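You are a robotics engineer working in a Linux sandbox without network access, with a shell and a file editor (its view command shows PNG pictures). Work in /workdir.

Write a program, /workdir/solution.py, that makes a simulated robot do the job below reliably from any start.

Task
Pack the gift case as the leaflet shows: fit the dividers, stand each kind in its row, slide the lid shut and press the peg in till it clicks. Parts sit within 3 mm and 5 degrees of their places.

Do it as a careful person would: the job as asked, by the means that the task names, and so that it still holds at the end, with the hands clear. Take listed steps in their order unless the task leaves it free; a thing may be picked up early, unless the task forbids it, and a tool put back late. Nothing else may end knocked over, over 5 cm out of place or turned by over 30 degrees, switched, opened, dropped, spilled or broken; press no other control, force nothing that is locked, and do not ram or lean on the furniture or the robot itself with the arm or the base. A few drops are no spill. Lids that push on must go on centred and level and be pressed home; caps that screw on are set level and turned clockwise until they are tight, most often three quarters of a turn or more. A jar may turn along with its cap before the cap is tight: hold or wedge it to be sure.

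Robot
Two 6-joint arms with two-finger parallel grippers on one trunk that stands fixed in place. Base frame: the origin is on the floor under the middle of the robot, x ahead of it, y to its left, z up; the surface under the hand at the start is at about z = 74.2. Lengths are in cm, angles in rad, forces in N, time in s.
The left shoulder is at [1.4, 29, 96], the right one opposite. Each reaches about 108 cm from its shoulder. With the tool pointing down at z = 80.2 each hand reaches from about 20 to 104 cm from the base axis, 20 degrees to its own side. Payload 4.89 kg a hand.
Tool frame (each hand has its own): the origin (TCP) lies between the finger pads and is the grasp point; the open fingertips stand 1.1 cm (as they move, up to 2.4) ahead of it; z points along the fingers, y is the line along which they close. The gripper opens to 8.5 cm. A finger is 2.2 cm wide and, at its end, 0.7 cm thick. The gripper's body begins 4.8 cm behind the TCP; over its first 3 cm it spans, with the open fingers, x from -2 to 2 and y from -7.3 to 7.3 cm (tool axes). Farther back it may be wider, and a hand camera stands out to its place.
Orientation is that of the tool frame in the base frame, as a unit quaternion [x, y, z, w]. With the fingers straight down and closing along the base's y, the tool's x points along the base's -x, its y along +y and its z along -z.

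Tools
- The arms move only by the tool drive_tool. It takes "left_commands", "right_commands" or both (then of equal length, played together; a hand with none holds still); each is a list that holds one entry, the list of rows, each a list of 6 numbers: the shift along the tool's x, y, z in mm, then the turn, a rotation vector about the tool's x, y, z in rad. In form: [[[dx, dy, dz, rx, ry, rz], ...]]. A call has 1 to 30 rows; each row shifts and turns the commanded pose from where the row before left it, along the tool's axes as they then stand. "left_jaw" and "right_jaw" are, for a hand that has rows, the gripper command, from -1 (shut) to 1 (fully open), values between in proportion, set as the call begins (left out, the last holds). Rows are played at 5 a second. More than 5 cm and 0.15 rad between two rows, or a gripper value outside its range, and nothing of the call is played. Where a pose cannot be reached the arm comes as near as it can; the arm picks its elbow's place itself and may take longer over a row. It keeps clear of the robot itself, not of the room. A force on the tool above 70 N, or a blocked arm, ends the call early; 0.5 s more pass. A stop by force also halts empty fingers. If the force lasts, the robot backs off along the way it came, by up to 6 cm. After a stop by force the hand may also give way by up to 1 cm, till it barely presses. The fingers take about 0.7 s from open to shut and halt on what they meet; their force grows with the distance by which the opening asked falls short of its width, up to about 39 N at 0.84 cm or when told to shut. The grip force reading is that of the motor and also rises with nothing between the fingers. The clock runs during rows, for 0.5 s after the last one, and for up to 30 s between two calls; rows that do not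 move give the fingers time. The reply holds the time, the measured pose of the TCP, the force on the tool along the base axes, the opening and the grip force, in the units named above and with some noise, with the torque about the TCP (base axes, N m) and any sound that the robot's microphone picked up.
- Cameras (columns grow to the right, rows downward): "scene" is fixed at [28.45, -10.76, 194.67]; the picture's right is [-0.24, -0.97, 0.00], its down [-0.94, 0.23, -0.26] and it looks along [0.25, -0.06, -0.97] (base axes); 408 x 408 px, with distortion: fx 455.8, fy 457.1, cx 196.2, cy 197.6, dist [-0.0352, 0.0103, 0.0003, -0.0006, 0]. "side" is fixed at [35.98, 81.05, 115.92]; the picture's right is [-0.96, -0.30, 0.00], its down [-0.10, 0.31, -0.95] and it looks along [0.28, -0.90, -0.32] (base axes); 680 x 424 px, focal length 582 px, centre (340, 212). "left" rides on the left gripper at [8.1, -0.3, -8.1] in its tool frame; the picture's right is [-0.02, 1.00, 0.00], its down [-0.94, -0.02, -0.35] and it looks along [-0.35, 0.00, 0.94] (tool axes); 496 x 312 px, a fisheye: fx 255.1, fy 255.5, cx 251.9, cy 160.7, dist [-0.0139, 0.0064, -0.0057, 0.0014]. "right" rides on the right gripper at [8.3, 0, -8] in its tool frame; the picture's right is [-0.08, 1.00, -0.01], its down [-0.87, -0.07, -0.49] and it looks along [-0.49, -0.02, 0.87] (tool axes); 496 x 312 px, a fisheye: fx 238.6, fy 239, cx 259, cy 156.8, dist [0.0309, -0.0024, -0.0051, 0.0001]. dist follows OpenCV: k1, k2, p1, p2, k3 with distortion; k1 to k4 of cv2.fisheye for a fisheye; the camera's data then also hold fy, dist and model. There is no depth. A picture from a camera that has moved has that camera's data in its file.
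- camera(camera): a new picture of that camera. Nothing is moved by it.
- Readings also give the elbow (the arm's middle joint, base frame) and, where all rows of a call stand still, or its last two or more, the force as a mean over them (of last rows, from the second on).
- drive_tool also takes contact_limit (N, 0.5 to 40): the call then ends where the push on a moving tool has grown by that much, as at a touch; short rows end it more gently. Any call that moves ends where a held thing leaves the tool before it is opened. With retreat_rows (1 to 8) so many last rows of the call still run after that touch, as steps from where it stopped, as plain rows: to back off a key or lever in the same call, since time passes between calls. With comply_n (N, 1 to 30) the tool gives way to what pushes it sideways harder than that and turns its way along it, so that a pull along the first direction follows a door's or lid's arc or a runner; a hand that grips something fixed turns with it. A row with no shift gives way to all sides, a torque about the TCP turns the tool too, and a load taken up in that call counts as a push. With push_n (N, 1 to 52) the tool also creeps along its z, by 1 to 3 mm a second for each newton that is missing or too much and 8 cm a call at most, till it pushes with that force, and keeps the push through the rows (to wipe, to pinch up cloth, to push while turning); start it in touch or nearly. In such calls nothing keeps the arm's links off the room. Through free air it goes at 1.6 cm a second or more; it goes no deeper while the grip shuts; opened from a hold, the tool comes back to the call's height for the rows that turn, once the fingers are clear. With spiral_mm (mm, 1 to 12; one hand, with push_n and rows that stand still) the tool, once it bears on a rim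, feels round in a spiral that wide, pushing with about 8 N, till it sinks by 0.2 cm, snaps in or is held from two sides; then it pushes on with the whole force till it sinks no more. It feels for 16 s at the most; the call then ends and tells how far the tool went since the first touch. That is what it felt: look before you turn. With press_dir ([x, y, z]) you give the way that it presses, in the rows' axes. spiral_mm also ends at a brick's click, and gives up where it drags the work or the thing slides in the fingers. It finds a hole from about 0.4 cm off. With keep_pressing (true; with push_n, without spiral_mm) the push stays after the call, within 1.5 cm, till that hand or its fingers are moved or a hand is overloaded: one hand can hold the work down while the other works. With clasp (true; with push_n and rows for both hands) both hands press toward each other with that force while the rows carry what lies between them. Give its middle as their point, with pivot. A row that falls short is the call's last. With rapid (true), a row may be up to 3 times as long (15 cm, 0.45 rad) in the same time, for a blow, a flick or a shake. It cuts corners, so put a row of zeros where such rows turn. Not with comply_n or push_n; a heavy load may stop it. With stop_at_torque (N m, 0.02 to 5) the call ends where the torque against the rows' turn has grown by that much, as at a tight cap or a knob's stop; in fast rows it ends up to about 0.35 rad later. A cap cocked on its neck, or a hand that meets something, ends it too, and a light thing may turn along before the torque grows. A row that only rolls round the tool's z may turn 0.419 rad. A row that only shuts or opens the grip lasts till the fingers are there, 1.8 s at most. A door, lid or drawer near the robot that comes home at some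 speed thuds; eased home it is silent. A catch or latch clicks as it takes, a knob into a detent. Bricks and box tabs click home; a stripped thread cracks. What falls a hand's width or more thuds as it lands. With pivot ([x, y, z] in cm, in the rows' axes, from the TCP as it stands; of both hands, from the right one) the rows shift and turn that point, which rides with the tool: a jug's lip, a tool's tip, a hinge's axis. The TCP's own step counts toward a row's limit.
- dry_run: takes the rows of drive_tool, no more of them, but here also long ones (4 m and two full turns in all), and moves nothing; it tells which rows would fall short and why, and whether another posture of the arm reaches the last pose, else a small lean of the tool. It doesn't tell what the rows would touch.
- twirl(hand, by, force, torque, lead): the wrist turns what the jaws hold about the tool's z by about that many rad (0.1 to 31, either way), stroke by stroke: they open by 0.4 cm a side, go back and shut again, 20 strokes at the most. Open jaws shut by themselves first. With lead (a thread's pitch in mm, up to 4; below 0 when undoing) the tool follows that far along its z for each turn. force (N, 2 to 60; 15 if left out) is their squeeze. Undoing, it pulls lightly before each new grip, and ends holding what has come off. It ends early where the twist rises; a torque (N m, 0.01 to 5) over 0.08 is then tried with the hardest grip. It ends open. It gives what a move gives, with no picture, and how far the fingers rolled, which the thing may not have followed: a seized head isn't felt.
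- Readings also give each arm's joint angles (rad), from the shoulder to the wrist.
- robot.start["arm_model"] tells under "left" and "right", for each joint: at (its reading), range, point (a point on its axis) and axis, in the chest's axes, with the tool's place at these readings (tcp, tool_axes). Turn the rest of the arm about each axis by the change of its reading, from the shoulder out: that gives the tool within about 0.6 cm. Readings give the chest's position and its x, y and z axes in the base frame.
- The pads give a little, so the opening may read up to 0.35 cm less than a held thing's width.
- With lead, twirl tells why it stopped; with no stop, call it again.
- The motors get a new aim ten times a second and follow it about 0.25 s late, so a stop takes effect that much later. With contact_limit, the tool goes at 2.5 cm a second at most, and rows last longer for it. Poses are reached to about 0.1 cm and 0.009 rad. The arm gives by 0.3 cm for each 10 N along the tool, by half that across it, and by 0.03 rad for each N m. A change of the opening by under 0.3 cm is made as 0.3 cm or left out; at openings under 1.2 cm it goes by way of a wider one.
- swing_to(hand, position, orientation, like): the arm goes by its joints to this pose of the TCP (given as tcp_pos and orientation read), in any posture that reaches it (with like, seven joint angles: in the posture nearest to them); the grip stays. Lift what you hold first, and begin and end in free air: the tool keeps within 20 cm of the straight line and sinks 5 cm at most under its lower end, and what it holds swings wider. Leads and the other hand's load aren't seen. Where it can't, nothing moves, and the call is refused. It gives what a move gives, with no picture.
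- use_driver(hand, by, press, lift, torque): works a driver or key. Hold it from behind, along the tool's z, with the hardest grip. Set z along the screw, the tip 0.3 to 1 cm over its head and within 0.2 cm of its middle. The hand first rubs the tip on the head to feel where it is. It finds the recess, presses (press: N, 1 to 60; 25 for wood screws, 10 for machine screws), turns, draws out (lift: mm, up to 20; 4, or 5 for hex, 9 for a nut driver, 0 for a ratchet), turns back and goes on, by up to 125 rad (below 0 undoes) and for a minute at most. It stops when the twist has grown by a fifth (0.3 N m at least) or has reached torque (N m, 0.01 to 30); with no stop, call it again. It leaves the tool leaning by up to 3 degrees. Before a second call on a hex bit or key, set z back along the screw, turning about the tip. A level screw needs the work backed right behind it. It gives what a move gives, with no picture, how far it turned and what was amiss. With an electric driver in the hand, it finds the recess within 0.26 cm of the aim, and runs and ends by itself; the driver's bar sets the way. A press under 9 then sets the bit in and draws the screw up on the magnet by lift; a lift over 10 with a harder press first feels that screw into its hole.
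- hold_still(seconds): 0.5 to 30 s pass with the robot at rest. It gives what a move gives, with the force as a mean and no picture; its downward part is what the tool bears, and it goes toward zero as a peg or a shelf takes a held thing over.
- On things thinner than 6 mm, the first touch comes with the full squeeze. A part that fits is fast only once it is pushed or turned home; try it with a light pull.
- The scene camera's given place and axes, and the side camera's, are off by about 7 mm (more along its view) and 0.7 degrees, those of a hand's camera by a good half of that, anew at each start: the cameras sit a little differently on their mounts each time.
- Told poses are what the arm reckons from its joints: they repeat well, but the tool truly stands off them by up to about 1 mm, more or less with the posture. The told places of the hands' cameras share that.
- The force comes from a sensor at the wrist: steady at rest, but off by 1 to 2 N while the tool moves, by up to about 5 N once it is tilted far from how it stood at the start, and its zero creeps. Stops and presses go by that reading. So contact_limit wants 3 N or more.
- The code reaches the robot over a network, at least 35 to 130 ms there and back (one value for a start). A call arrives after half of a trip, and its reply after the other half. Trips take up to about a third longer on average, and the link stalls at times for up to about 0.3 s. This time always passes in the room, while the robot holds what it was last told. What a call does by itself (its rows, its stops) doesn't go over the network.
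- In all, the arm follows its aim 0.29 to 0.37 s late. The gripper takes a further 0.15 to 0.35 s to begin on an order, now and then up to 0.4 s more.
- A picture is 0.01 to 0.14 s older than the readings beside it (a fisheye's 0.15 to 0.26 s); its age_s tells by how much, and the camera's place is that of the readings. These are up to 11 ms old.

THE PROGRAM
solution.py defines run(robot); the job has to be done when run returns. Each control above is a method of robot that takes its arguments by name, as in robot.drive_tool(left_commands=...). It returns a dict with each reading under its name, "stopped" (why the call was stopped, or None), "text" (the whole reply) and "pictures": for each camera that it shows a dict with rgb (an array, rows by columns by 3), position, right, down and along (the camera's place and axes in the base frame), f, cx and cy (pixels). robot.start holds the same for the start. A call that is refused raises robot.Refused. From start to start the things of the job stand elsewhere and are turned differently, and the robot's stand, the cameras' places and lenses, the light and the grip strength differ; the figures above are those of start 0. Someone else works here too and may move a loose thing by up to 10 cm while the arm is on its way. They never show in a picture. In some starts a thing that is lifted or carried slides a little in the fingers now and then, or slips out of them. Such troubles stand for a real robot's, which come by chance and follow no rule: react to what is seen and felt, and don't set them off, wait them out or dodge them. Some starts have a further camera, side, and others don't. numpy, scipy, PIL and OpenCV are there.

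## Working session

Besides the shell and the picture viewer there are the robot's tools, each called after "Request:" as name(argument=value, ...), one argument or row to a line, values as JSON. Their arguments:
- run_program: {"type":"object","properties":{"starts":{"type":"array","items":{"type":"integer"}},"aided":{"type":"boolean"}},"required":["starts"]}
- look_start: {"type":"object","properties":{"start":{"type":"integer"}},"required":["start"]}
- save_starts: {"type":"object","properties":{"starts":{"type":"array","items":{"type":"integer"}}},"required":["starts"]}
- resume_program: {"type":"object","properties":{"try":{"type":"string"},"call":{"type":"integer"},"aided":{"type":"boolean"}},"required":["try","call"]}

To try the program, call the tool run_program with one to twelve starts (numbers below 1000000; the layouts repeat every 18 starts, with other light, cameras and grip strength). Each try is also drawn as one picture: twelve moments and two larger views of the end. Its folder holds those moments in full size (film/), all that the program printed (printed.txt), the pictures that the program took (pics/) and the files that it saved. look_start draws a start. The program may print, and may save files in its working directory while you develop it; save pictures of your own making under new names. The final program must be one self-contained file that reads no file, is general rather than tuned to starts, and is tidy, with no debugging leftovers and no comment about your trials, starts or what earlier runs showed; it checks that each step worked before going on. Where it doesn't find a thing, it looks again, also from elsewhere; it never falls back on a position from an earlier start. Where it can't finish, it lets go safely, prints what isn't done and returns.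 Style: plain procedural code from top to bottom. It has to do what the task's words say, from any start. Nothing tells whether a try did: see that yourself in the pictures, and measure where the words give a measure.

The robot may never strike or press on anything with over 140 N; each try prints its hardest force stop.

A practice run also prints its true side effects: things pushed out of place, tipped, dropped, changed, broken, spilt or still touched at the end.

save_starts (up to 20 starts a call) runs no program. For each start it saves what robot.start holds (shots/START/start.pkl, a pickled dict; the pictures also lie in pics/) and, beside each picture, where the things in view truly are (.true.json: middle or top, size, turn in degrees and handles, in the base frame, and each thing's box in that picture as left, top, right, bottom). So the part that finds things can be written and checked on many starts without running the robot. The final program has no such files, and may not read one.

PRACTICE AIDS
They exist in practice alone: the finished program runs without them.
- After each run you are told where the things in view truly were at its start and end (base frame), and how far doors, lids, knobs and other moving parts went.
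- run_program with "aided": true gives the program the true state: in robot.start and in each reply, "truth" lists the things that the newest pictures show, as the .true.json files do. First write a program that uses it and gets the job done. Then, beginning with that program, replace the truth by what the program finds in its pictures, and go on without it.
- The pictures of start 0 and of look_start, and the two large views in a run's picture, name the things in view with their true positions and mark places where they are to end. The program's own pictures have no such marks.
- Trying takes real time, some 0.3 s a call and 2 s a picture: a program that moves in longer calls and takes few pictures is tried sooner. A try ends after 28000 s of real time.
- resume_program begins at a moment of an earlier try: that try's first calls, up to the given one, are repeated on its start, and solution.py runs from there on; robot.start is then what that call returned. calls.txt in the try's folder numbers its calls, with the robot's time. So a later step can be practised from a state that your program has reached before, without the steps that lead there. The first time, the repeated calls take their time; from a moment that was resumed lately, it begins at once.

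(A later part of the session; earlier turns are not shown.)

```bash
cd /workdir; cat dev/src/10_core.py dev/src/20_shapes.py
```

```text
"""Packs the gift case: dividers, three rows of goods, sliding lid, locking peg.

Lengths are in cm and angles in rad. A pose is a 4 x 4 matrix in the base frame.
"""
from collections import Counter
from dataclasses import make_dataclass
from functools import lru_cache
from types import SimpleNamespace

import cv2
import numpy as np
from scipy.optimize import least_squares
from scipy.spatial import ConvexHull
from scipy.spatial.transform import Rotation

HANDS = ("left", "right")
SIDE = {"left": 1.0, "right": -1.0}
OTHER = {"left": "right", "right": "left"}
FULL_OPENING = 8.52
FINGERS_DOWN = np.diag([-1.0, 1.0, -1.0, 1.0])

# What the program knows at the moment: the robot, its last readings and the things on the table.
now = SimpleNamespace()


class Trouble(Exception):
    """A step did not work out."""


class DeadEnd(Exception):
    """The job can't be finished."""


# ---------------------------------------------------------------- poses

def shift(x=0.0, y=0.0, z=0.0):
    pose = np.eye(4)
    pose[:3, 3] = x, y, z
    return pose


def turn(x=0.0, y=0.0, z=0.0):
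    pose = np.eye(4)
    pose[:3, :3] = cv2.Rodrigues(np.array([x, y, z], float))[0]
    return pose


def inverse(pose):
    return np.linalg.inv(pose)


def apply(pose, points):
    return np.asarray(points, float) @ pose[:3, :3].T + pose[:3, 3]


def length(vector):
    return np.linalg.norm(vector, axis=-1)


def unit(vector):
    return vector / np.maximum(length(vector), 1e-12)[..., None]


def wrap(angle):
    return (angle + np.pi) % (2 * np.pi) - np.pi


def heading(pose):
    return np.arctan2(pose[1, 0], pose[0, 0])


def rotation_of(pose):
    return Rotation.from_matrix(pose[:3, :3]).as_rotvec()


def tilt_of(pose):
    return np.arccos(np.clip(pose[2, 2], -1, 1))


def at_height(pose, z):
    return shift(z=z - pose[2, 3]) @ pose


def swing(start, end):
    """The shortest rotation vector that takes one unit vector to another."""
    axis = np.cross(start, end)
    return unit(axis) * np.arctan2(length(axis), np.dot(start, end))


# ---------------------------------------------------------------- arms

UPPER_ARM, FOREARM, WRIST_OFFSET, WRIST_LINK, TOOL_LENGTH = 42.5, 39.2, 13.4, 10.0, 24.2


def posture(hand, poses):
    """Elbow-up inverse kinematics for one pose or a stack of them; spare is the reach left over."""
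    side, base = SIDE[hand], now.shoulder[hand]
    along = poses[..., :3, 2]
    wrist = poses[..., :3, 3] - TOOL_LENGTH * along
    out = wrist - base
    bearing = np.arctan2(out[..., 1], out[..., 0])
    bearing = bearing + side * np.arcsin(WRIST_OFFSET / np.maximum(length(out[..., :2]), WRIST_OFFSET))
    normal = np.stack([-np.sin(bearing), np.cos(bearing), 0 * bearing], -1)
    link = unit(np.cross(along, normal))
    knuckle = wrist - WRIST_LINK * link
    forearm_end = knuckle + side * WRIST_OFFSET * normal
    span = length(forearm_end - base)
    line = unit(forearm_end - base)
    ahead = np.minimum((span ** 2 + UPPER_ARM ** 2 - FOREARM ** 2) / (2 * span), UPPER_ARM)[..., None]
    elbow = base + line * ahead + np.cross(line, normal) * np.sqrt(UPPER_ARM ** 2 - ahead ** 2)
    roll = np.arctan2(-(poses[..., :3, 1] * link).sum(-1), -(poses[..., :3, 0] * link).sum(-1))
    spare = UPPER_ARM + FOREARM - span
    sound = (span > 20) & (abs(roll) < 2.98) & (abs((along * normal).sum(-1)) < 0.9) & (abs(bearing) < 1.9)
    return SimpleNamespace(spare=np.where(sound, spare, -99.0), yaw=bearing + roll, roll=roll,
                           wrist=wrist, knuckle=knuckle, forearm_end=forearm_end, elbow=elbow)


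def reaches(hand, poses, spare=0.5):
    return posture(hand, poses).spare > spare


def within_reach(hand, pose, pivot=None):
    """The pose, leant back toward the shoulder about a pivot as far as the arm needs."""
    pivot = pose[:3, 3] if pivot is None else pivot
    axis = unit(np.cross(pivot - now.shoulder[hand], [0, 0, 1]))
    leant = np.array([shift(*pivot) @ turn(*lean * axis) @ shift(*-pivot) @ pose for lean in np.arange(0, 0.9, 0.03)])
    return leant[np.argmax(reaches(hand, leant))]


def tool(hand):
    pose = shift(*now.reply[hand + "_tcp_pos"] - now.bias[hand])
    pose[:3, :3] = Rotation.from_quat(now.reply[hand + "_orientation"]).as_matrix()
    return pose


def opening(hand):
    return now.reply[hand + "_width"]


def force(hand):
    return np.array(now.reply.get(hand + "_mean force", now.reply[hand + "_wrist_force"]))


def coordinates(hand, pose):
    """Place, lean and yaw of a tool pose; the yaw is counted the way the wrist has to turn to get there."""
    lean = swing([0, 0, -1.0], pose[:3, 2])
    yaw = heading(turn(*-lean) @ pose @ FINGERS_DOWN)
    wound = posture(hand, pose).yaw
    return np.r_[pose[:3, 3], apply(turn(z=-yaw), lean)[:2], wound + wrap(yaw - wound)]


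def between(hand, start, end, step):
    """Poses from start (left out) to end, a row's worth apart."""
    a, b = coordinates(hand, start), coordinates(hand, end)
    count = int(max(1, np.ceil(length((b - a)[:3]) / step), np.ceil(length((b - a)[3:]) / 0.145)))
    while True:
        poses = [shift(*c[:3]) @ turn(z=c[5]) @ turn(*c[3:5]) @ FINGERS_DOWN for c in np.linspace(a, b, count + 1)]
        if max(length(rotation_of(inverse(p) @ q)) for p, q in zip(poses, poses[1:])) < min(0.148, 0.06 * step):
            return poses[1:]
        count += 1 + count // 10


def drive(hand, rows, **options):
    now.reply = now.robot.drive_tool(**{hand + "_commands": [np.asarray(rows, float).tolist()]}, **options)
    now.clicks += any(sound in str(now.reply.get("heard")) for sound in ("click", "snap"))
    return now.reply["stopped"]


def move(hand, *goals, step=4.5, rest=0, width=None, **options):
    """Takes the tool through the goals in straight lines. Returns why it stopped early, or None."""
    poses = [now.aim[hand]]
    for goal in goals:
        if abs(goal - poses[-1]).max() > 1e-4:
            poses += between(hand, poses[-1], goal, step)
    poses += [goals[-1]] * max(rest, width is not None and len(poses) < 2)
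    steps = [inverse(p) @ q for p, q in zip(poses, poses[1:])]
    rows = [np.r_[10 * s[:3, 3], rotation_of(s)] for s in steps]
    if width is not None:
        options[hand + "_jaw"] = float(np.clip(2 * width / FULL_OPENING - 1, -1, 1))
    stopped = None
    while rows and not stopped:
        stopped = drive(hand, rows[:30], **options)
        rows = rows[30:]
    # The commanded pose is not reported: it is tracked here, and drawn toward the measured one.
    error = inverse(goals[-1]) @ tool(hand)
    if stopped or length(error[:3, 3]) > 0.3 or length(rotation_of(error)) > 0.025:
        now.aim[hand] = tool(hand)
    else:
        now.aim[hand] = goals[-1] @ shift(*0.35 * error[:3, 3]) @ turn(*0.35 * rotation_of(error))
    return stopped


def set_opening(hand, width):
    drive(hand, [[0] * 6], **{hand + "_jaw": float(np.clip(2 * width / FULL_OPENING - 1, -1, 1))})
    return opening(hand)


def settle(seconds=0.6):
    now.reply = now.robot.hold_still(seconds=seconds)


def begin(robot):
    vars(now).clear()
    now.robot, now.reply = robot, robot.start
    chest = np.array(robot.start["chest position"])
    now.shoulder = {hand: chest + robot.start["arm_model"][hand]["point"][0] for hand in HANDS}
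    now.camera_fix = {camera: np.zeros(6) for camera in ("scene",) + HANDS}
    now.bias = {camera: np.zeros(3) for camera in now.camera_fix}
    now.aim = {hand: tool(hand) for hand in HANDS}
    now.scale, now.table, now.table_colour = 1.0, 74.2, (3.0, 0.03, 100, 140)
    now.wall, now.chance = np.array([0, -1.0, 200]), np.random.default_rng(0)
    now.things, now.ruled_out, now.balance, now.clicks = [], [], {}, 0
    now.case = now.held = now.lost = now.rack_home = now.good_stand = None

# ---------------------------------------------------------------- shapes
# Every thing has its origin in the middle of its underside. All sizes are multiplied by now.scale.

INNER_X, INNER_Y, CLOSED_END, OPEN_END, OUTER_Y = 10.657, 9.742, -11.81, 12.435, 10.918
FLOOR, SILL, RIM, HOLE_X = 0.8, 9.7, 11.216, 11.55
CELL_X, CELL_Y = 7.2, 6.6
# Heights of the lid's underside in its groove, and of the peg's tip when it is just set in and when it is home.
GROOVE, PEG_SET, PEG_HOME = 9.79, 9.3, 8.32
DIVIDER_END = {"long divider": 10.412, "short divider": 9.453}
DIVIDER_TOP = 5.072
RACK_FLOOR, COMB_X, COMB_TOP, RACK_SLOTS = 0.6, 6.1, 2.0, 3.45 * np.array([-1.5, -0.5, 0.5, 1.5])
LID_X, LID_Y, PLATE, HANDLE_X, HANDLE_TOP, LID_HOLE_X = 11.5, 10.111, 0.6, 4.0, 2.834, 10.6
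ROWS = {"bottle": CELL_Y, "jar": 0.0, "tin": -CELL_Y}
# Round things as stacks of sections: lower radius, lower height, upper radius, upper height.
TURNED = {"bottle": [(2.4, 0, 2.4, 5.0), (2.4, 5.0, 1.3, 6.8), (1.375, 6.8, 1.375, 8.503)],
          "jar": [(2.4, 0, 2.4, 6.0), (2.15, 6.0, 2.15, 7.99)],
          "tin": [(2.44, 0, 2.44, 7.99)],
          "peg": [(0.4, 0, 0.4, 2.0), (0.9, 2.0, 0.9, 3.633)]}
# The rings that show on them from the side (ends, labels, caps): radius and height.
RINGS = {"bottle": [(2.4, 0), (2.4, 1.05), (2.4, 4.25), (1.375, 6.8), (1.375, 8.5)],
         "jar": [(2.4, 0), (2.4, 1.62), (2.4, 4.72), (2.15, 6.6), (2.15, 7.99)],
         "tin": [(2.4, 0), (2.4, 1.78), (2.4, 5.16), (2.4, 7.99)],
         "peg": [(0.4, 0), (0.9, 2.0), (0.9, 3.633)]}


def rectangle(x0, x1, y0, y1, z):
    return np.array([[x0, y0, z], [x1, y0, z], [x1, y1, z], [x0, y1, z]], float)


def circle(radius, z, count=16, x=0.0):
    angles = np.linspace(0, 2 * np.pi, count, endpoint=False)
    return np.c_[x + radius * np.cos(angles), radius * np.sin(angles), np.full(count, z)]


def grid(*axes):
    return np.stack(np.meshgrid(*axes, indexing="ij"), -1).reshape(-1, len(axes)).astype(float)


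def loft(lower, upper, margin=0.0):
    """A convex solid between two rings of corners: its faces, points on its edges and the room it wants."""
    sides = [*zip(lower, upper), *zip(lower, np.roll(lower, 1, 0)), *zip(upper, np.roll(upper, 1, 0))]
    points = np.vstack([np.linspace(a, b, 2 + int(0.8 * length(b - a) ** 0.7)) for a, b in sides])
    faces = np.unique(ConvexHull(np.vstack([lower, upper])).equations.round(5), axis=0)
    return SimpleNamespace(faces=faces, points=np.unique(points.round(4), axis=0), margin=margin)


def box(x0, x1, y0, y1, z0, z1, margin=0.0):
    return loft(rectangle(x0, x1, y0, y1, z0), rectangle(x0, x1, y0, y1, z1), margin)


def outline(corners, closed=True, spacing=0.5, lit=True):
    """Samples along a chain of edges: point, direction and whether the left side is sure to be the brighter."""
    corners = np.array(corners, float)
    samples = []
    for a, b in zip(corners[:None if closed else -1], np.roll(corners, -1, 0)):
        count = max(1, round(length(b - a) / spacing))
        samples += [np.r_[a + (b - a) * (k + 0.5) / count, unit(b - a), lit] for k in range(count)]
    return np.array(samples)


def shape(solids, edges=(), patches=()):
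    """Solids take up room and hide things; edges and patches (tint, weight, points) show in pictures."""
    points = np.vstack([solid.points for solid in solids])
    middle = np.array([0, 0, points[:, 2].max() / 2])
    return SimpleNamespace(solids=solids, points=points, middle=middle, size=length(points - middle).max(),
                           margins=np.concatenate([np.full(len(solid.points), solid.margin) for solid in solids]),
                           edges=np.vstack([np.zeros((0, 7)), *edges]), patches=patches)


def case_shape():
    half = [(CLOSED_END, OUTER_Y), (OPEN_END, OUTER_Y), (OPEN_END, INNER_Y), (-INNER_X, INNER_Y)]
    rim = [(x, -y, RIM) for x, y in half] + [(x, y, RIM) for x, y in half[::-1]]
    sill = rectangle(INNER_X, OPEN_END, -INNER_Y, INNER_Y, SILL)
    return shape([box(CLOSED_END, OPEN_END, -OUTER_Y, OUTER_Y, 0, FLOOR),
                  box(CLOSED_END, OPEN_END, INNER_Y, OUTER_Y, 0, RIM),
                  box(CLOSED_END, OPEN_END, -OUTER_Y, -INNER_Y, 0, RIM),
                  box(CLOSED_END, -INNER_X, -OUTER_Y, OUTER_Y, 0, RIM),
                  box(INNER_X, OPEN_END, -OUTER_Y, OUTER_Y, 0, SILL)],
                 [outline(rim), outline(sill[[1, 2]], False), outline(sill[[3, 0]], False),
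                  outline(circle(0.45, SILL, 16, HOLE_X)[::-1])],
                 [("pale", 0.7, outline(rectangle(-11.2, 11.6, -10.3, 10.3, RIM), spacing=3)[:, :3]),
                  ("pale", 0.3, grid([-3, 0, 3], [-3, 0, 3], [FLOOR])),
                  ("pale", -0.6, outline(rectangle(-14, 14.6, -13.1, 13.1, RIM), spacing=4)[:, :3])])


def lid_shape():
    arrow = [(x, y - 5.58, PLATE) for x, y in [(-5.8, 0), (-3.65, 1.2), (-3.65, 0.42), (1.75, 0.42),
                                               (1.75, -0.42), (-3.65, -0.42), (-3.65, -1.2)]]
    plate = rectangle(0.8 - LID_X, LID_X, -LID_Y, LID_Y, PLATE)
    return shape([box(-LID_X, LID_X, -LID_Y, LID_Y, 0, PLATE), box(-HANDLE_X, HANDLE_X, -1, 1, PLATE, HANDLE_TOP)],
                 [outline(plate, False), outline([(-LID_X, 9.7, PLATE), (-LID_X, -9.7, PLATE)], False, 1.0),
                  outline(arrow, spacing=0.3), outline(circle(0.47, PLATE, 16, LID_HOLE_X)[::-1])],
                 [("pale", 1.0, outline(rectangle(-9.7, 9.7, -8.5, 8.5, PLATE), spacing=3)[:, :3]),
                  ("dark", 0.3, grid([-2, 0, 2], [0], [1.7])),
                  ("dark", 0.2, grid([-4.5, -4, -2, 0], [-5.58], [PLATE])),
                  ("table", 0.8, outline(rectangle(-13.3, 13.3, -11.9, 11.9, PLATE), spacing=4)[:, :3])])


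def divider_shape(end):
    ends = [outline([(x, y, 0.3), (x, y, DIVIDER_TOP)], False, lit=False) for x in (-end, end) for y in (-0.15, 0.15)]
    return shape([box(-end, end, -0.15, 0.15, 0, DIVIDER_TOP)],
                 [outline(rectangle(-end, end, -0.15, 0.15, DIVIDER_TOP)), *ends],
                 [("pale", 0.5, grid(np.linspace(0.3 - end, end - 0.3, 24), [0], [DIVIDER_TOP]))])


def rack_shape():
    """The rack is known by the dividers that stand in it."""
    return shape([box(-10, 10, -6.5, 6.5, 0, RACK_FLOOR)] + [box(x - 0.8, x + 0.8, -6.3, 6.3, 0, COMB_TOP) for x in (-COMB_X, COMB_X)],
                 [outline(rectangle(-9.4, 9.4, y - 0.15, y + 0.15, RACK_FLOOR + DIVIDER_TOP), spacing=1) for y in RACK_SLOTS],
                 [("dark", 1.0, grid(np.linspace(-8.5, 8.5, 7), np.linspace(-5, 5, 7), [2.5])),
                  ("dark", -0.7, outline(rectangle(-12, 12, -8.5, 8.5, 2.5), spacing=3)[:, :3])])


def block_shape():
    """The low block with a hole that lies by the peg."""
    return shape([box(-2, 2, -2, 2, 0, 2.25)], [outline(rectangle(-2, 2, -2, 2, 2.25), lit=False), outline(circle(0.45, 2.25, 12)[::-1])],
                 [("dark", 0.6, circle(1.2, 2.25, 8)), ("table", -1.0, circle(1.3, 2.25, 8)), ("table", 1.0, circle(3.8, 2.25, 10))])


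def leaflet_shape():
    slope = [[15.5, 0, 25.5], [0, 1, 0]]
    return shape([loft(rectangle(0, 22, -21, 21, 0), rectangle(17, 22, -21, 21, 28), 1.0)],
                 [outline(np.array([[1, 21], [0, 21], [0, -21], [1, -21]]) @ slope, False, 1)],
                 [("pale", 1.0, grid([0.07, 0.3, 0.55, 0.8], np.linspace(-18, 18, 10)) @ slope),
                  ("table", 0.5, grid([-2], np.linspace(-20, 20, 10), [0])),
                  ("table", 0.5, grid([0.1, 0.25, 0.4], [-25, 25]) @ slope)])


def turned_shape(kind, tint, chamfer):
    sections = TURNED[kind]
    top_radius, top = sections[-1][2:]
    edges = [outline(circle(top_radius - chamfer, top, 48), lit=False)]
    if kind == "peg":
        edges = [outline(circle(top_radius - chamfer, z, 20), lit=False) for z in (2.0, top)]
        patches = [(tint, 1.0, np.vstack([circle(0.4, 2.5, 4), circle(0.4, 3.1, 4)])),
                   ("pale", 0.5, grid([0], [0], [0.4, 0.8, 1.2])), ("table", 0.5, grid([0], [-1.7, 1.7], [0.2, 1.2, 4.6])),
                   (tint, -0.8, grid([0], [-1.7, 1.7], [1.0, 2.8, 4.6]))]
    else:
        inside, around = circle(1.8, 5.3, 10), circle(4.0, 6, 10)
        patches = [(tint, 1.0, inside)]
        if kind == "bottle":
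            edges.append(outline(circle(2.4, 5.0, 24), lit=False))
        else:
            # The cap shows either its colour or the glare of the lamp.
            cap = circle(top_radius - 0.5, top, 8)
            patches = [("pale", 0.4, cap), (tint, 0.3, cap), (tint, 0.6, circle(1.9, 6.0, 12))]
        patches += [("table", -0.4, inside), ("table", 0.4, around), (tint, -0.4, around)]
    return shape([loft(circle(r0, z0), circle(r1, z1)) for r0, z0, r1, z1 in sections], edges, patches)


def fallen_shape(kind):
    """A shape with edges and patches that serve in any attitude."""
    form = SHAPES[kind]
    if kind in DIVIDER_END:
        end = DIVIDER_END[kind]
        slot, mouth = (CELL_X / 2, DIVIDER_TOP - 0.5) if kind == "long divider" else (CELL_Y / 2, 0.5)
        # Long straight edges abound, so the ends and slots are given as much say as they have.
        edges = [outline([(-end, y, z), (end, y, z)], False, 1.2, False) for y, z in grid([-0.15, 0.15], [0, DIVIDER_TOP])]
        edges += [outline([(x, y, 0.2), (x, y, DIVIDER_TOP)], False, 0.35, False) for x, y in grid([-end, end], [-0.15, 0.15])]
        edges += [outline([(x + side, y, mouth), (x + side, y, DIVIDER_TOP / 2)], False, 0.4, False)
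                  for x, side, y in grid([-slot, slot], [-0.2, 0.2], [-0.15, 0.15])]
        face = grid([1.2 - end, -6.5, -5, -1.7, 0, 1.7, 5, 6.5, end - 1.2], [0], [1, 2, 3, 4])
        return shape(form.solids, edges, [("table", -1.0, face[::3]), ("busy", -1.0, face)])
    if kind in TURNED:
        tint, axis = {"bottle": "green", "jar": "yellow"}.get(kind, "red"), np.outer(np.linspace(0.15, 1.85, 6), form.middle)
        return shape(form.solids, [outline(circle(radius, z, 8 + int(8 * radius)), spacing=1, lit=False) for radius, z in RINGS[kind]],
                     [("table", -0.5, axis), (tint, 0.5, axis[4:] if kind == "peg" else axis)])
    return shape(form.solids, [form.edges], [(tint, 0.4 * weight, points) for tint, weight, points in form.patches[:3]])


SHAPES = {"case": case_shape(), "lid": lid_shape(), "rack": rack_shape(), "leaflet": leaflet_shape(),
          "bottle": turned_shape("bottle", "green", 0.07), "jar": turned_shape("jar", "yellow", 0.04),
          "tin": turned_shape("tin", "red", 0.1), "peg": turned_shape("peg", "red", 0.03),
          "block": block_shape(), **{kind: divider_shape(end) for kind, end in DIVIDER_END.items()}}
FALLEN = {kind: fallen_shape(kind) for kind in (*DIVIDER_END, *TURNED, "lid")}
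# A packed thing is in the case. One that is astray has fallen, or sits off its seat by more than its leeway.
Thing = make_dataclass("Thing", ["kind", "pose", "shape", "score", "packed", "astray", "leeway"], eq=False)


def new_thing(kind, pose, form=None):
    return Thing(kind, pose, form or SHAPES[kind], 0.0, False, False, 0.16)


def points_of(pose, points):
    """Points of a shape in the base frame, for one pose or a stack of them."""
    return now.scale * np.reshape(points, (-1, 3)) @ np.swapaxes(pose[..., :3, :3], -1, -2) + pose[..., None, :3, 3]


def middle_of(thing):
    return points_of(thing.pose, thing.shape.middle)[0]


def heights_of(thing, pose):
    return points_of(pose, thing.shape.points)[:, 2]


def spot(x=0.0, y=0.0, z=0.0):
    """A shift within a shape."""
    return shift(*now.scale * np.array([x, y, z]))


def tip_ahead(width):
    """How far the fingertips stand ahead of the TCP; the fingers swing forward as they close."""
    return np.sqrt(5.75 ** 2 - (3.7 - (8.54 - width) / 2) ** 2) - 3.3


@lru_cache(maxsize=None)
def gripper_shape(width):
    tip, half = tip_ahead(width), width / 2
    solids = [loft(circle(4.3, -6.8, 10), circle(4.3, -24, 10), 0.5),
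              box(3, 10.3, -2.4, 2.4, -13, -8.8, 1.0), box(-6.3, 0, -2.5, 2.5, -17, -11.5, 0.5)]
    for side in (-1, 1):
        def ring(depth, x, inner, outer):
            return rectangle(-x, x, side * inner, side * outer, tip - depth)
        solids += [loft(ring(0, 1.1, half, half + 0.72), ring(3.8, 1.1, half, half + 0.72)),
                   loft(ring(0.7, 0.68, half, half + 1.45), ring(3.8, 0.68, half, half + 1.45)),
                   loft(ring(3.8, 1.42, half, half + 1.5), ring(4.9, 1.42, half, half + 3.15)),
                   loft(ring(4.9, 1.9, half, half + 3.15), ring(9.2, 1.9, min(half, 1.5), 6.2 + 0.17 * half), 0.2)]
    return shape(solids)


def distances(thing, points):
    """How far points lie outside each solid of a thing; the solids count along the first axis."""
    local = (apply(inverse(thing.pose), points) / now.scale).astype(np.float32)
    return now.scale * np.array([(np.tensordot(solid.faces[:, :3].astype(np.float32), local, (1, -1)).T + solid.faces[:, 3]).T.max(0)
                                 for solid in thing.shape.solids])


def room_at(points, things):
    return np.min([np.full(np.shape(points)[:-1], 99.0)] + [distances(thing, points).min(0) for thing in things], 0)


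def inside_table(points):
    """How far points lie inside the table's outline."""
    return -(np.asarray(points)[..., :2] @ now.table_edges[:, :2].T + now.table_edges[:, 2]).max(-1)
```

```bash
cd /workdir; cat dev/src/30_vision.py
```

```text
# ---------------------------------------------------------------- pictures

ON_TABLE = (0, 1, 5)
STANDING = (0, 1, 2, 5)
IN_FINGERS = (0, 2, 4)


def ramp(values, low, high):
    return np.clip((values - low) / (high - low), 0, 1)


def tints_of(view):
    """For each tint, how much every pixel shows it; the table top in the same picture is the reference."""
    colours = cv2.GaussianBlur(view.rgb, (0, 0), 0.7) + 8
    on_table = project(view, grid(range(50, 100, 2), range(-50, 50, 2), [now.table]))
    if view.camera not in now.balance:
        # The table is the coolest colour about; a warm cast that would make it grey is taken out.
        red, green, blue = sample(colours, on_table).T
        now.balance[view.camera] = np.clip(np.percentile([1, *2 * red[green > 50] / (green + blue)[green > 50]], 25) / 0.86, 1, 1.25)
    red, green, blue = np.moveaxis(np.minimum(colours * now.balance[view.camera] ** np.array([0, 1, 1]), 263, dtype=np.float32), -1, 0)
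    warm, sunny = (red - green) / (red + green), (green - blue) / (green + blue)
    cool = (green + blue - 2 * red) / np.sqrt(red + green + blue)
    probes = sample(np.dstack([cool, sunny, red, green]), on_table)
    bare = probes[(probes[:, 0] > 0.3) & (probes[:, 3] > 50)]
    if len(bare) > 20:
        now.table_colour = np.median(bare, 0)
    table_cool, table_sunny, table_red, table_green = now.table_colour
    not_table = ramp(cool / table_cool, 0.45, 0.1)
    return {"table": (1 - not_table) * ramp(sunny - table_sunny, 0.1, 0.05) * ramp(green / table_green, 0.2, 0.35),
            "pale": not_table * ramp(red, min(table_red, 190), min(1.45 * table_red, 235)),
            "busy": cv2.dilate(length(grain_of(view, 0.8)[..., :2]), np.ones((3, 3))),
            "shade": ramp(warm, 0.0, -0.04) * ramp(green / table_green, 0.5, 0.35),
            "dark": ramp(warm, -0.02, 0.03) * ramp(green / table_green, 1.1, 0.7),
            "red": ramp(warm - 0.9 * np.clip(sunny, 0, 0.3), 0.0, 0.12),
            "yellow": ramp(sunny - warm, 0.0, 0.16) * ramp(warm, -0.06, -0.025) * ramp(red / table_red, 0.7, 1.1),
            "green": ramp(sunny - table_sunny, 0.01, 0.1) * ramp(warm, 0.04, -0.02) * ramp(green / table_green, 1.2, 0.85)}


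def take(camera):
    settle()
    picture = now.robot.camera(camera=camera)["pictures"][camera]
    told = shift(*picture["position"] - now.bias[camera])
    told[:3, :3] = np.c_[picture["right"], picture["down"], picture["along"]]
    fisheye = picture.get("model") == "fisheye"
    dist = np.r_[picture.get("dist", []), np.zeros(5)]
    rgb = np.asarray(picture["rgb"], np.float32)
    view = SimpleNamespace(camera=camera, told=told, rgb=rgb, grain={}, fisheye=fisheye,
                           bend=np.r_[dist[[3, 2, 1, 0] if fisheye else [4, 1, 0]], 1],
                           focal=np.array([picture["f"], picture.get("fy", picture["f"])]),
                           centre=np.array([picture["cx"], picture["cy"]]),
                           grippers=[(tool(hand), gripper_shape(round(opening(hand), 1))) for hand in HANDS])
    view.tints = tints_of(view)
    if now.held:
        now.held.thing.pose = tool(now.held.hand) @ now.held.pose
    return view


def camera_pose(view):
    fix = now.camera_fix[view.camera]
    return view.told @ shift(*fix[:3]) @ turn(*fix[3:])


def project(view, points):
    local = apply(inverse(camera_pose(view)), points)
    aside = np.hypot(local[..., 0], local[..., 1]) + 1e-9
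    radius = np.arctan2(aside, local[..., 2])
    radius = np.minimum(radius, 1.5) if view.fisheye else np.tan(np.minimum(radius, 0.95))
    return view.centre + view.focal * local[..., :2] * (radius * np.polyval(view.bend, radius ** 2) / aside)[..., None]


def sample(image, pixels):
    flat = np.r_[pixels.reshape(-1, 2), [[0, 0]]].astype(np.float32)
    parts = [cv2.remap(image, flat[None, k:k + 30000], None, cv2.INTER_LINEAR)[0] for k in range(0, len(flat), 30000)]
    return np.concatenate(parts)[:-1].reshape(pixels.shape[:-1] + image.shape[2:])


def in_picture(view, pixels, border=3):
    return ((pixels > border) & (pixels < np.array(view.rgb.shape[1::-1]) - 1 - border)).all(-1)


def pixels_per_cm(view, point):
    return view.focal[0] / length(point - view.told[:3, 3])


def blocked(eye, points, solids, grow):
    """Which of the sight lines from the eye to the points pass through a solid."""
    hit = np.zeros(len(points), bool)
    for solid in solids:
        outside = points @ solid.faces[:, :3].T + solid.faces[:, 3] - grow
        rate = (eye - points) @ solid.faces[:, :3].T + 1e-12
        crossing = -outside / rate
        hit |= np.where(rate < 0, crossing, 0).max(1).clip(0) < np.where(rate > 0, crossing, 1).min(1).clip(None, 0.8)
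    return hit


def visible(view, points, things):
    eye = camera_pose(view)[:3, 3]
    clear = in_picture(view, project(view, points))
    bodies = [(pose, form, 1.0, 0.2) for pose, form in view.grippers]
    for pose, form, scale, grow in bodies + [(thing.pose, thing.shape, now.scale, -0.03) for thing in things]:
        back = inverse(pose)
        clear[clear] = ~blocked(apply(back, eye) / scale, apply(back, points[clear]) / scale, form.solids, grow)
    return clear


def others(thing):
    return [other for other in now.things if other is not thing and not (thing and other.kind == thing.kind == "case")]


def edges_in(view, thing):
    """The edges of a thing that this view shows, with the outlines of its round sides."""
    edges = [thing.shape.edges]
    eye = apply(inverse(thing.pose), camera_pose(view)[:3, 3]) / now.scale
    for radius, low, upper_radius, high in TURNED.get(thing.kind, []):
        if radius == upper_radius and length(eye[:2]) > 1.6 * radius:
            for side in (-1, 1):
                angle = np.arctan2(eye[1], eye[0]) + side * np.arccos(radius / length(eye[:2]))
                line = [(radius * np.cos(angle), radius * np.sin(angle), z) for z in (low + 0.2 * (high - low), high)]
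                edges.append(outline(line, False, (0.1 + 0.1 * radius) * length(eye) / length(eye[:2]), lit=False))
    edges = np.vstack(edges)
    return edges[visible(view, points_of(thing.pose, edges[:, :3]), others(thing) + [thing])]


def patches_in(view, thing):
    return [(tint, weight, points[visible(view, points_of(thing.pose, points), others(thing))])
            for tint, weight, points in thing.shape.patches]


def edge_pixels(view, pose, edges):
    """Where edges lie in a picture, and their normals there."""
    pixels = project(view, points_of(pose, edges[:, :3]))
    ahead = unit(project(view, points_of(pose, edges[:, :3] + 0.02 * edges[:, 3:6])) - pixels)
    return pixels, ahead[..., ::-1] * [1, -1]


def grain_of(view, blur):
    """How clearly each pixel lies on an edge (as cosine and sine of twice its direction), and the slope of red."""
    if blur not in view.grain:
        smooth = cv2.GaussianBlur(view.rgb, (0, 0), blur)
        down, right = (blur * slope for slope in np.gradient(smooth, axis=(0, 1)))
        power = (right ** 2 + down ** 2).sum(-1) + (3 + 0.05 * smooth.mean(-1)) ** 2
        view.grain[blur] = np.dstack([(right ** 2 - down ** 2).sum(-1) / power, 2 * (right * down).sum(-1) / power,
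                                      right[..., 0], down[..., 0]])
    return view.grain[blur]


def blur_for(pixels):
    return 0.8 * 2 ** int(np.clip(np.log2(pixels), 0, 2))


def edge_score(view, poses, edges, blur):
    pixels, normals = edge_pixels(view, poses, edges)
    cosine, sine, right, down = np.moveaxis(sample(grain_of(view, blur), pixels), -1, 0)
    x, y = normals[..., 0], normals[..., 1]
    plausible = edges[:, 6] * (right * x + down * y) >= 0
    return (plausible * (cosine * (x * x - y * y) + sine * 2 * x * y)).sum(-1) / (len(edges) + 5)


def tint_score(view, poses, patches):
    return sum(weight * sample(view.tints[tint], project(view, points_of(poses, points))).sum(-1) / max(len(points), 1)
               for tint, weight, points in patches)


def nudged(pose, frame, axes, amounts):
    """The pose after shifts (axes 0 to 2) and turns (3 to 5) in a frame, one for each row of amounts."""
    motion = np.zeros((len(amounts), 6))
    motion[:, list(axes)] = amounts
    steps = np.tile(np.eye(4), (len(motion), 1, 1))
    steps[:, :3, 3], steps[:, :3, :3] = motion[:, :3], Rotation.from_rotvec(motion[:, 3:]).as_matrix()
    return frame @ steps @ inverse(frame) @ pose


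def freedoms(thing):
    return ON_TABLE[:2] if thing.kind in TURNED and tilt_of(thing.pose) < 0.1 else ON_TABLE


def match(view, thing, doubt, frame=None, axes=None):
    """Moves a thing, by about doubt at most, to where it agrees best with a picture. Returns the score."""
    axes = axes or freedoms(thing)
    pattern = grid(*[np.arange(-3, 4) / (1 if axis < 3 else thing.shape.size) for axis in axes])
    density = pixels_per_cm(view, middle_of(thing))
    # Colours tell little against the wood of the case or between the fingers.
    tinted = not (thing.packed or now.held and now.held.thing is thing)
    step = doubt / 3
    while True:
        poses = nudged(thing.pose, shift(*middle_of(thing)) if frame is None else frame, axes, step * pattern)
        patches = patches_in(view, thing) if tinted else []
        scores = tint_score(view, poses, patches) + edge_score(view, poses, edges_in(view, thing), blur_for(step * density))
        thing.pose = poses[np.argmax(scores - 1e-4 * length(pattern))]
        if step * density < 0.7:
            return scores.max()
        step /= 2.5


def edge_hits(view, thing, span):
    """For the edges in view, the picture's edge within span pixels: edges, places, normals, bright sides."""
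    edges = edges_in(view, thing)
    pixels, normals = edge_pixels(view, thing.pose, edges)
    offsets = np.arange(-span - 1, span + 1.1, 0.5)
    across = pixels[:, None] + offsets[:, None] * normals[:, None]
    profiles = sample(cv2.GaussianBlur(view.rgb, (0, 0), 0.7), across)
    slopes = profiles[:, 2:] - profiles[:, :-2]
    strength, rows = length(slopes), np.arange(len(edges))
    peaks = (strength[:, 1:-1] >= strength[:, :-2]) & (strength[:, 1:-1] > strength[:, 2:])
    peaks &= edges[:, 6:] * slopes[:, 1:-1, 0] >= 0
    best = np.argmax(peaks * strength[:, 1:-1] / (1 + (offsets[2:-2] / span) ** 2), 1)
    before, peak, after = (strength[rows, best + k] for k in range(3))
    offset = offsets[best + 2] + 0.25 * (before - after) / np.minimum(before - 2 * peak + after, -1e-6)
    found = peaks[rows, best] & (peak > 8)
    return SimpleNamespace(view=view, count=len(edges), edges=edges[found], normals=normals[found],
                           pixels=(pixels + offset[:, None] * normals)[found],
                           bright=np.sign(slopes[rows, best + 1].sum(-1))[found])


def solve(hits, thing, frame, axes, spread, cameras=(), sizing=False):
    """Least squares over edge hits for a thing's pose, and on request the cameras and the scale."""
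    start, count = thing.pose, len(axes)
    usual = np.r_[np.zeros(count), 0.2, [now.scale] * sizing, np.zeros(6 * len(cameras))]
    leeway = np.r_[np.where(np.array(axes) < 3, 2.0, 0.3), 0.1, [1.0] * sizing, ([0.7] * 3 + [0.012] * 3) * len(cameras)]

    def misses(values):
        thing.pose = nudged(start, frame, axes, values[None, :count])[0]
        if sizing:
            now.scale = values[count + 1]
        now.camera_fix.update(zip(cameras, values[count + 1 + sizing:].reshape(-1, 6)))
        # Bright faces spill a little over their edges: values[count] is that spill in pixels.
        return np.concatenate([((project(hit.view, points_of(thing.pose, hit.edges[:, :3])) - hit.pixels) * hit.normals).sum(1)
                               - values[count] * hit.bright for hit in hits])

    def costs(values):
        miss = misses(values)
        return np.r_[np.sign(miss) * spread * np.sqrt(np.log1p((miss / spread) ** 2)), (values - usual) / leeway]

    guess = np.r_[usual[:count + 1 + sizing], np.ravel([now.camera_fix[name] for name in cameras])]
    left = misses(least_squares(costs, guess, x_scale=leeway, ftol=1e-5, max_nfev=30).x)
    return (abs(left) < 0.8).sum() / (5 + sum(hit.count for hit in hits))


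def fit(views, thing, frame=None, axes=None, spans=(2.5, 1.5), **more):
    """Fits a thing's edges to the pictures. Returns the share of them that agree."""
    axes = freedoms(thing) if axes is None else axes
    frame = shift(*middle_of(thing)) if frame is None else frame
    for span in spans:
        share = solve([edge_hits(view, thing, span) for view in views], thing, frame, axes, span / 3, **more)
    return share


def unexplained(view):
    """A mask of the picture without the things that are known."""
    mask = np.ones(view.rgb.shape[:2], np.uint8)
    for thing in now.things:
        for solid in thing.shape.solids:
            pixels = project(view, points_of(thing.pose, solid.points))
            cv2.fillConvexPoly(mask, cv2.convexHull(pixels.round().astype(np.int32)), 0)
    return cv2.erode(mask, np.ones((3, 3)))


def search(view, kind, places, attitudes, doubt, count):
    """The likeliest sightings of a kind of thing among the given places on the table, the best first."""
    form = SHAPES[kind]
    points = form.patches[0][2]
    open_to_question = unexplained(view) * np.max([view.tints[tint] for tint, _, own in form.patches if own is points], 0)
    poses = []
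    for attitude in attitudes:
        probes = places[:, None] + points_of(attitude, points[::max(1, len(points) // 4)])
        likely = places[sample(open_to_question, project(view, probes)).mean(1) > 0.2]
        poses.append(nudged(attitude, np.eye(4), (0, 1, 2), np.vstack([likely, places[:1]])))
    scores = np.concatenate([tint_score(view, stack, form.patches) for stack in poses])
    poses = np.vstack(poses)
    sightings = []
    while len(sightings) < count and scores.max() > 0.05:
        thing = new_thing(kind, poses[np.argmax(scores)])
        alike = (poses[:, :3, :3] * thing.pose[:3, :3]).sum((1, 2)) > 2.3
        scores[alike & (length(points_of(poses, form.middle)[:, 0] - middle_of(thing)) < 2 + form.size / 5)] = 0
        thing.score = match(view, thing, doubt) + fit([view], thing, spans=(1.5,))
        sightings.append(thing)
    return sorted(sightings, key=lambda thing: -thing.score)
```

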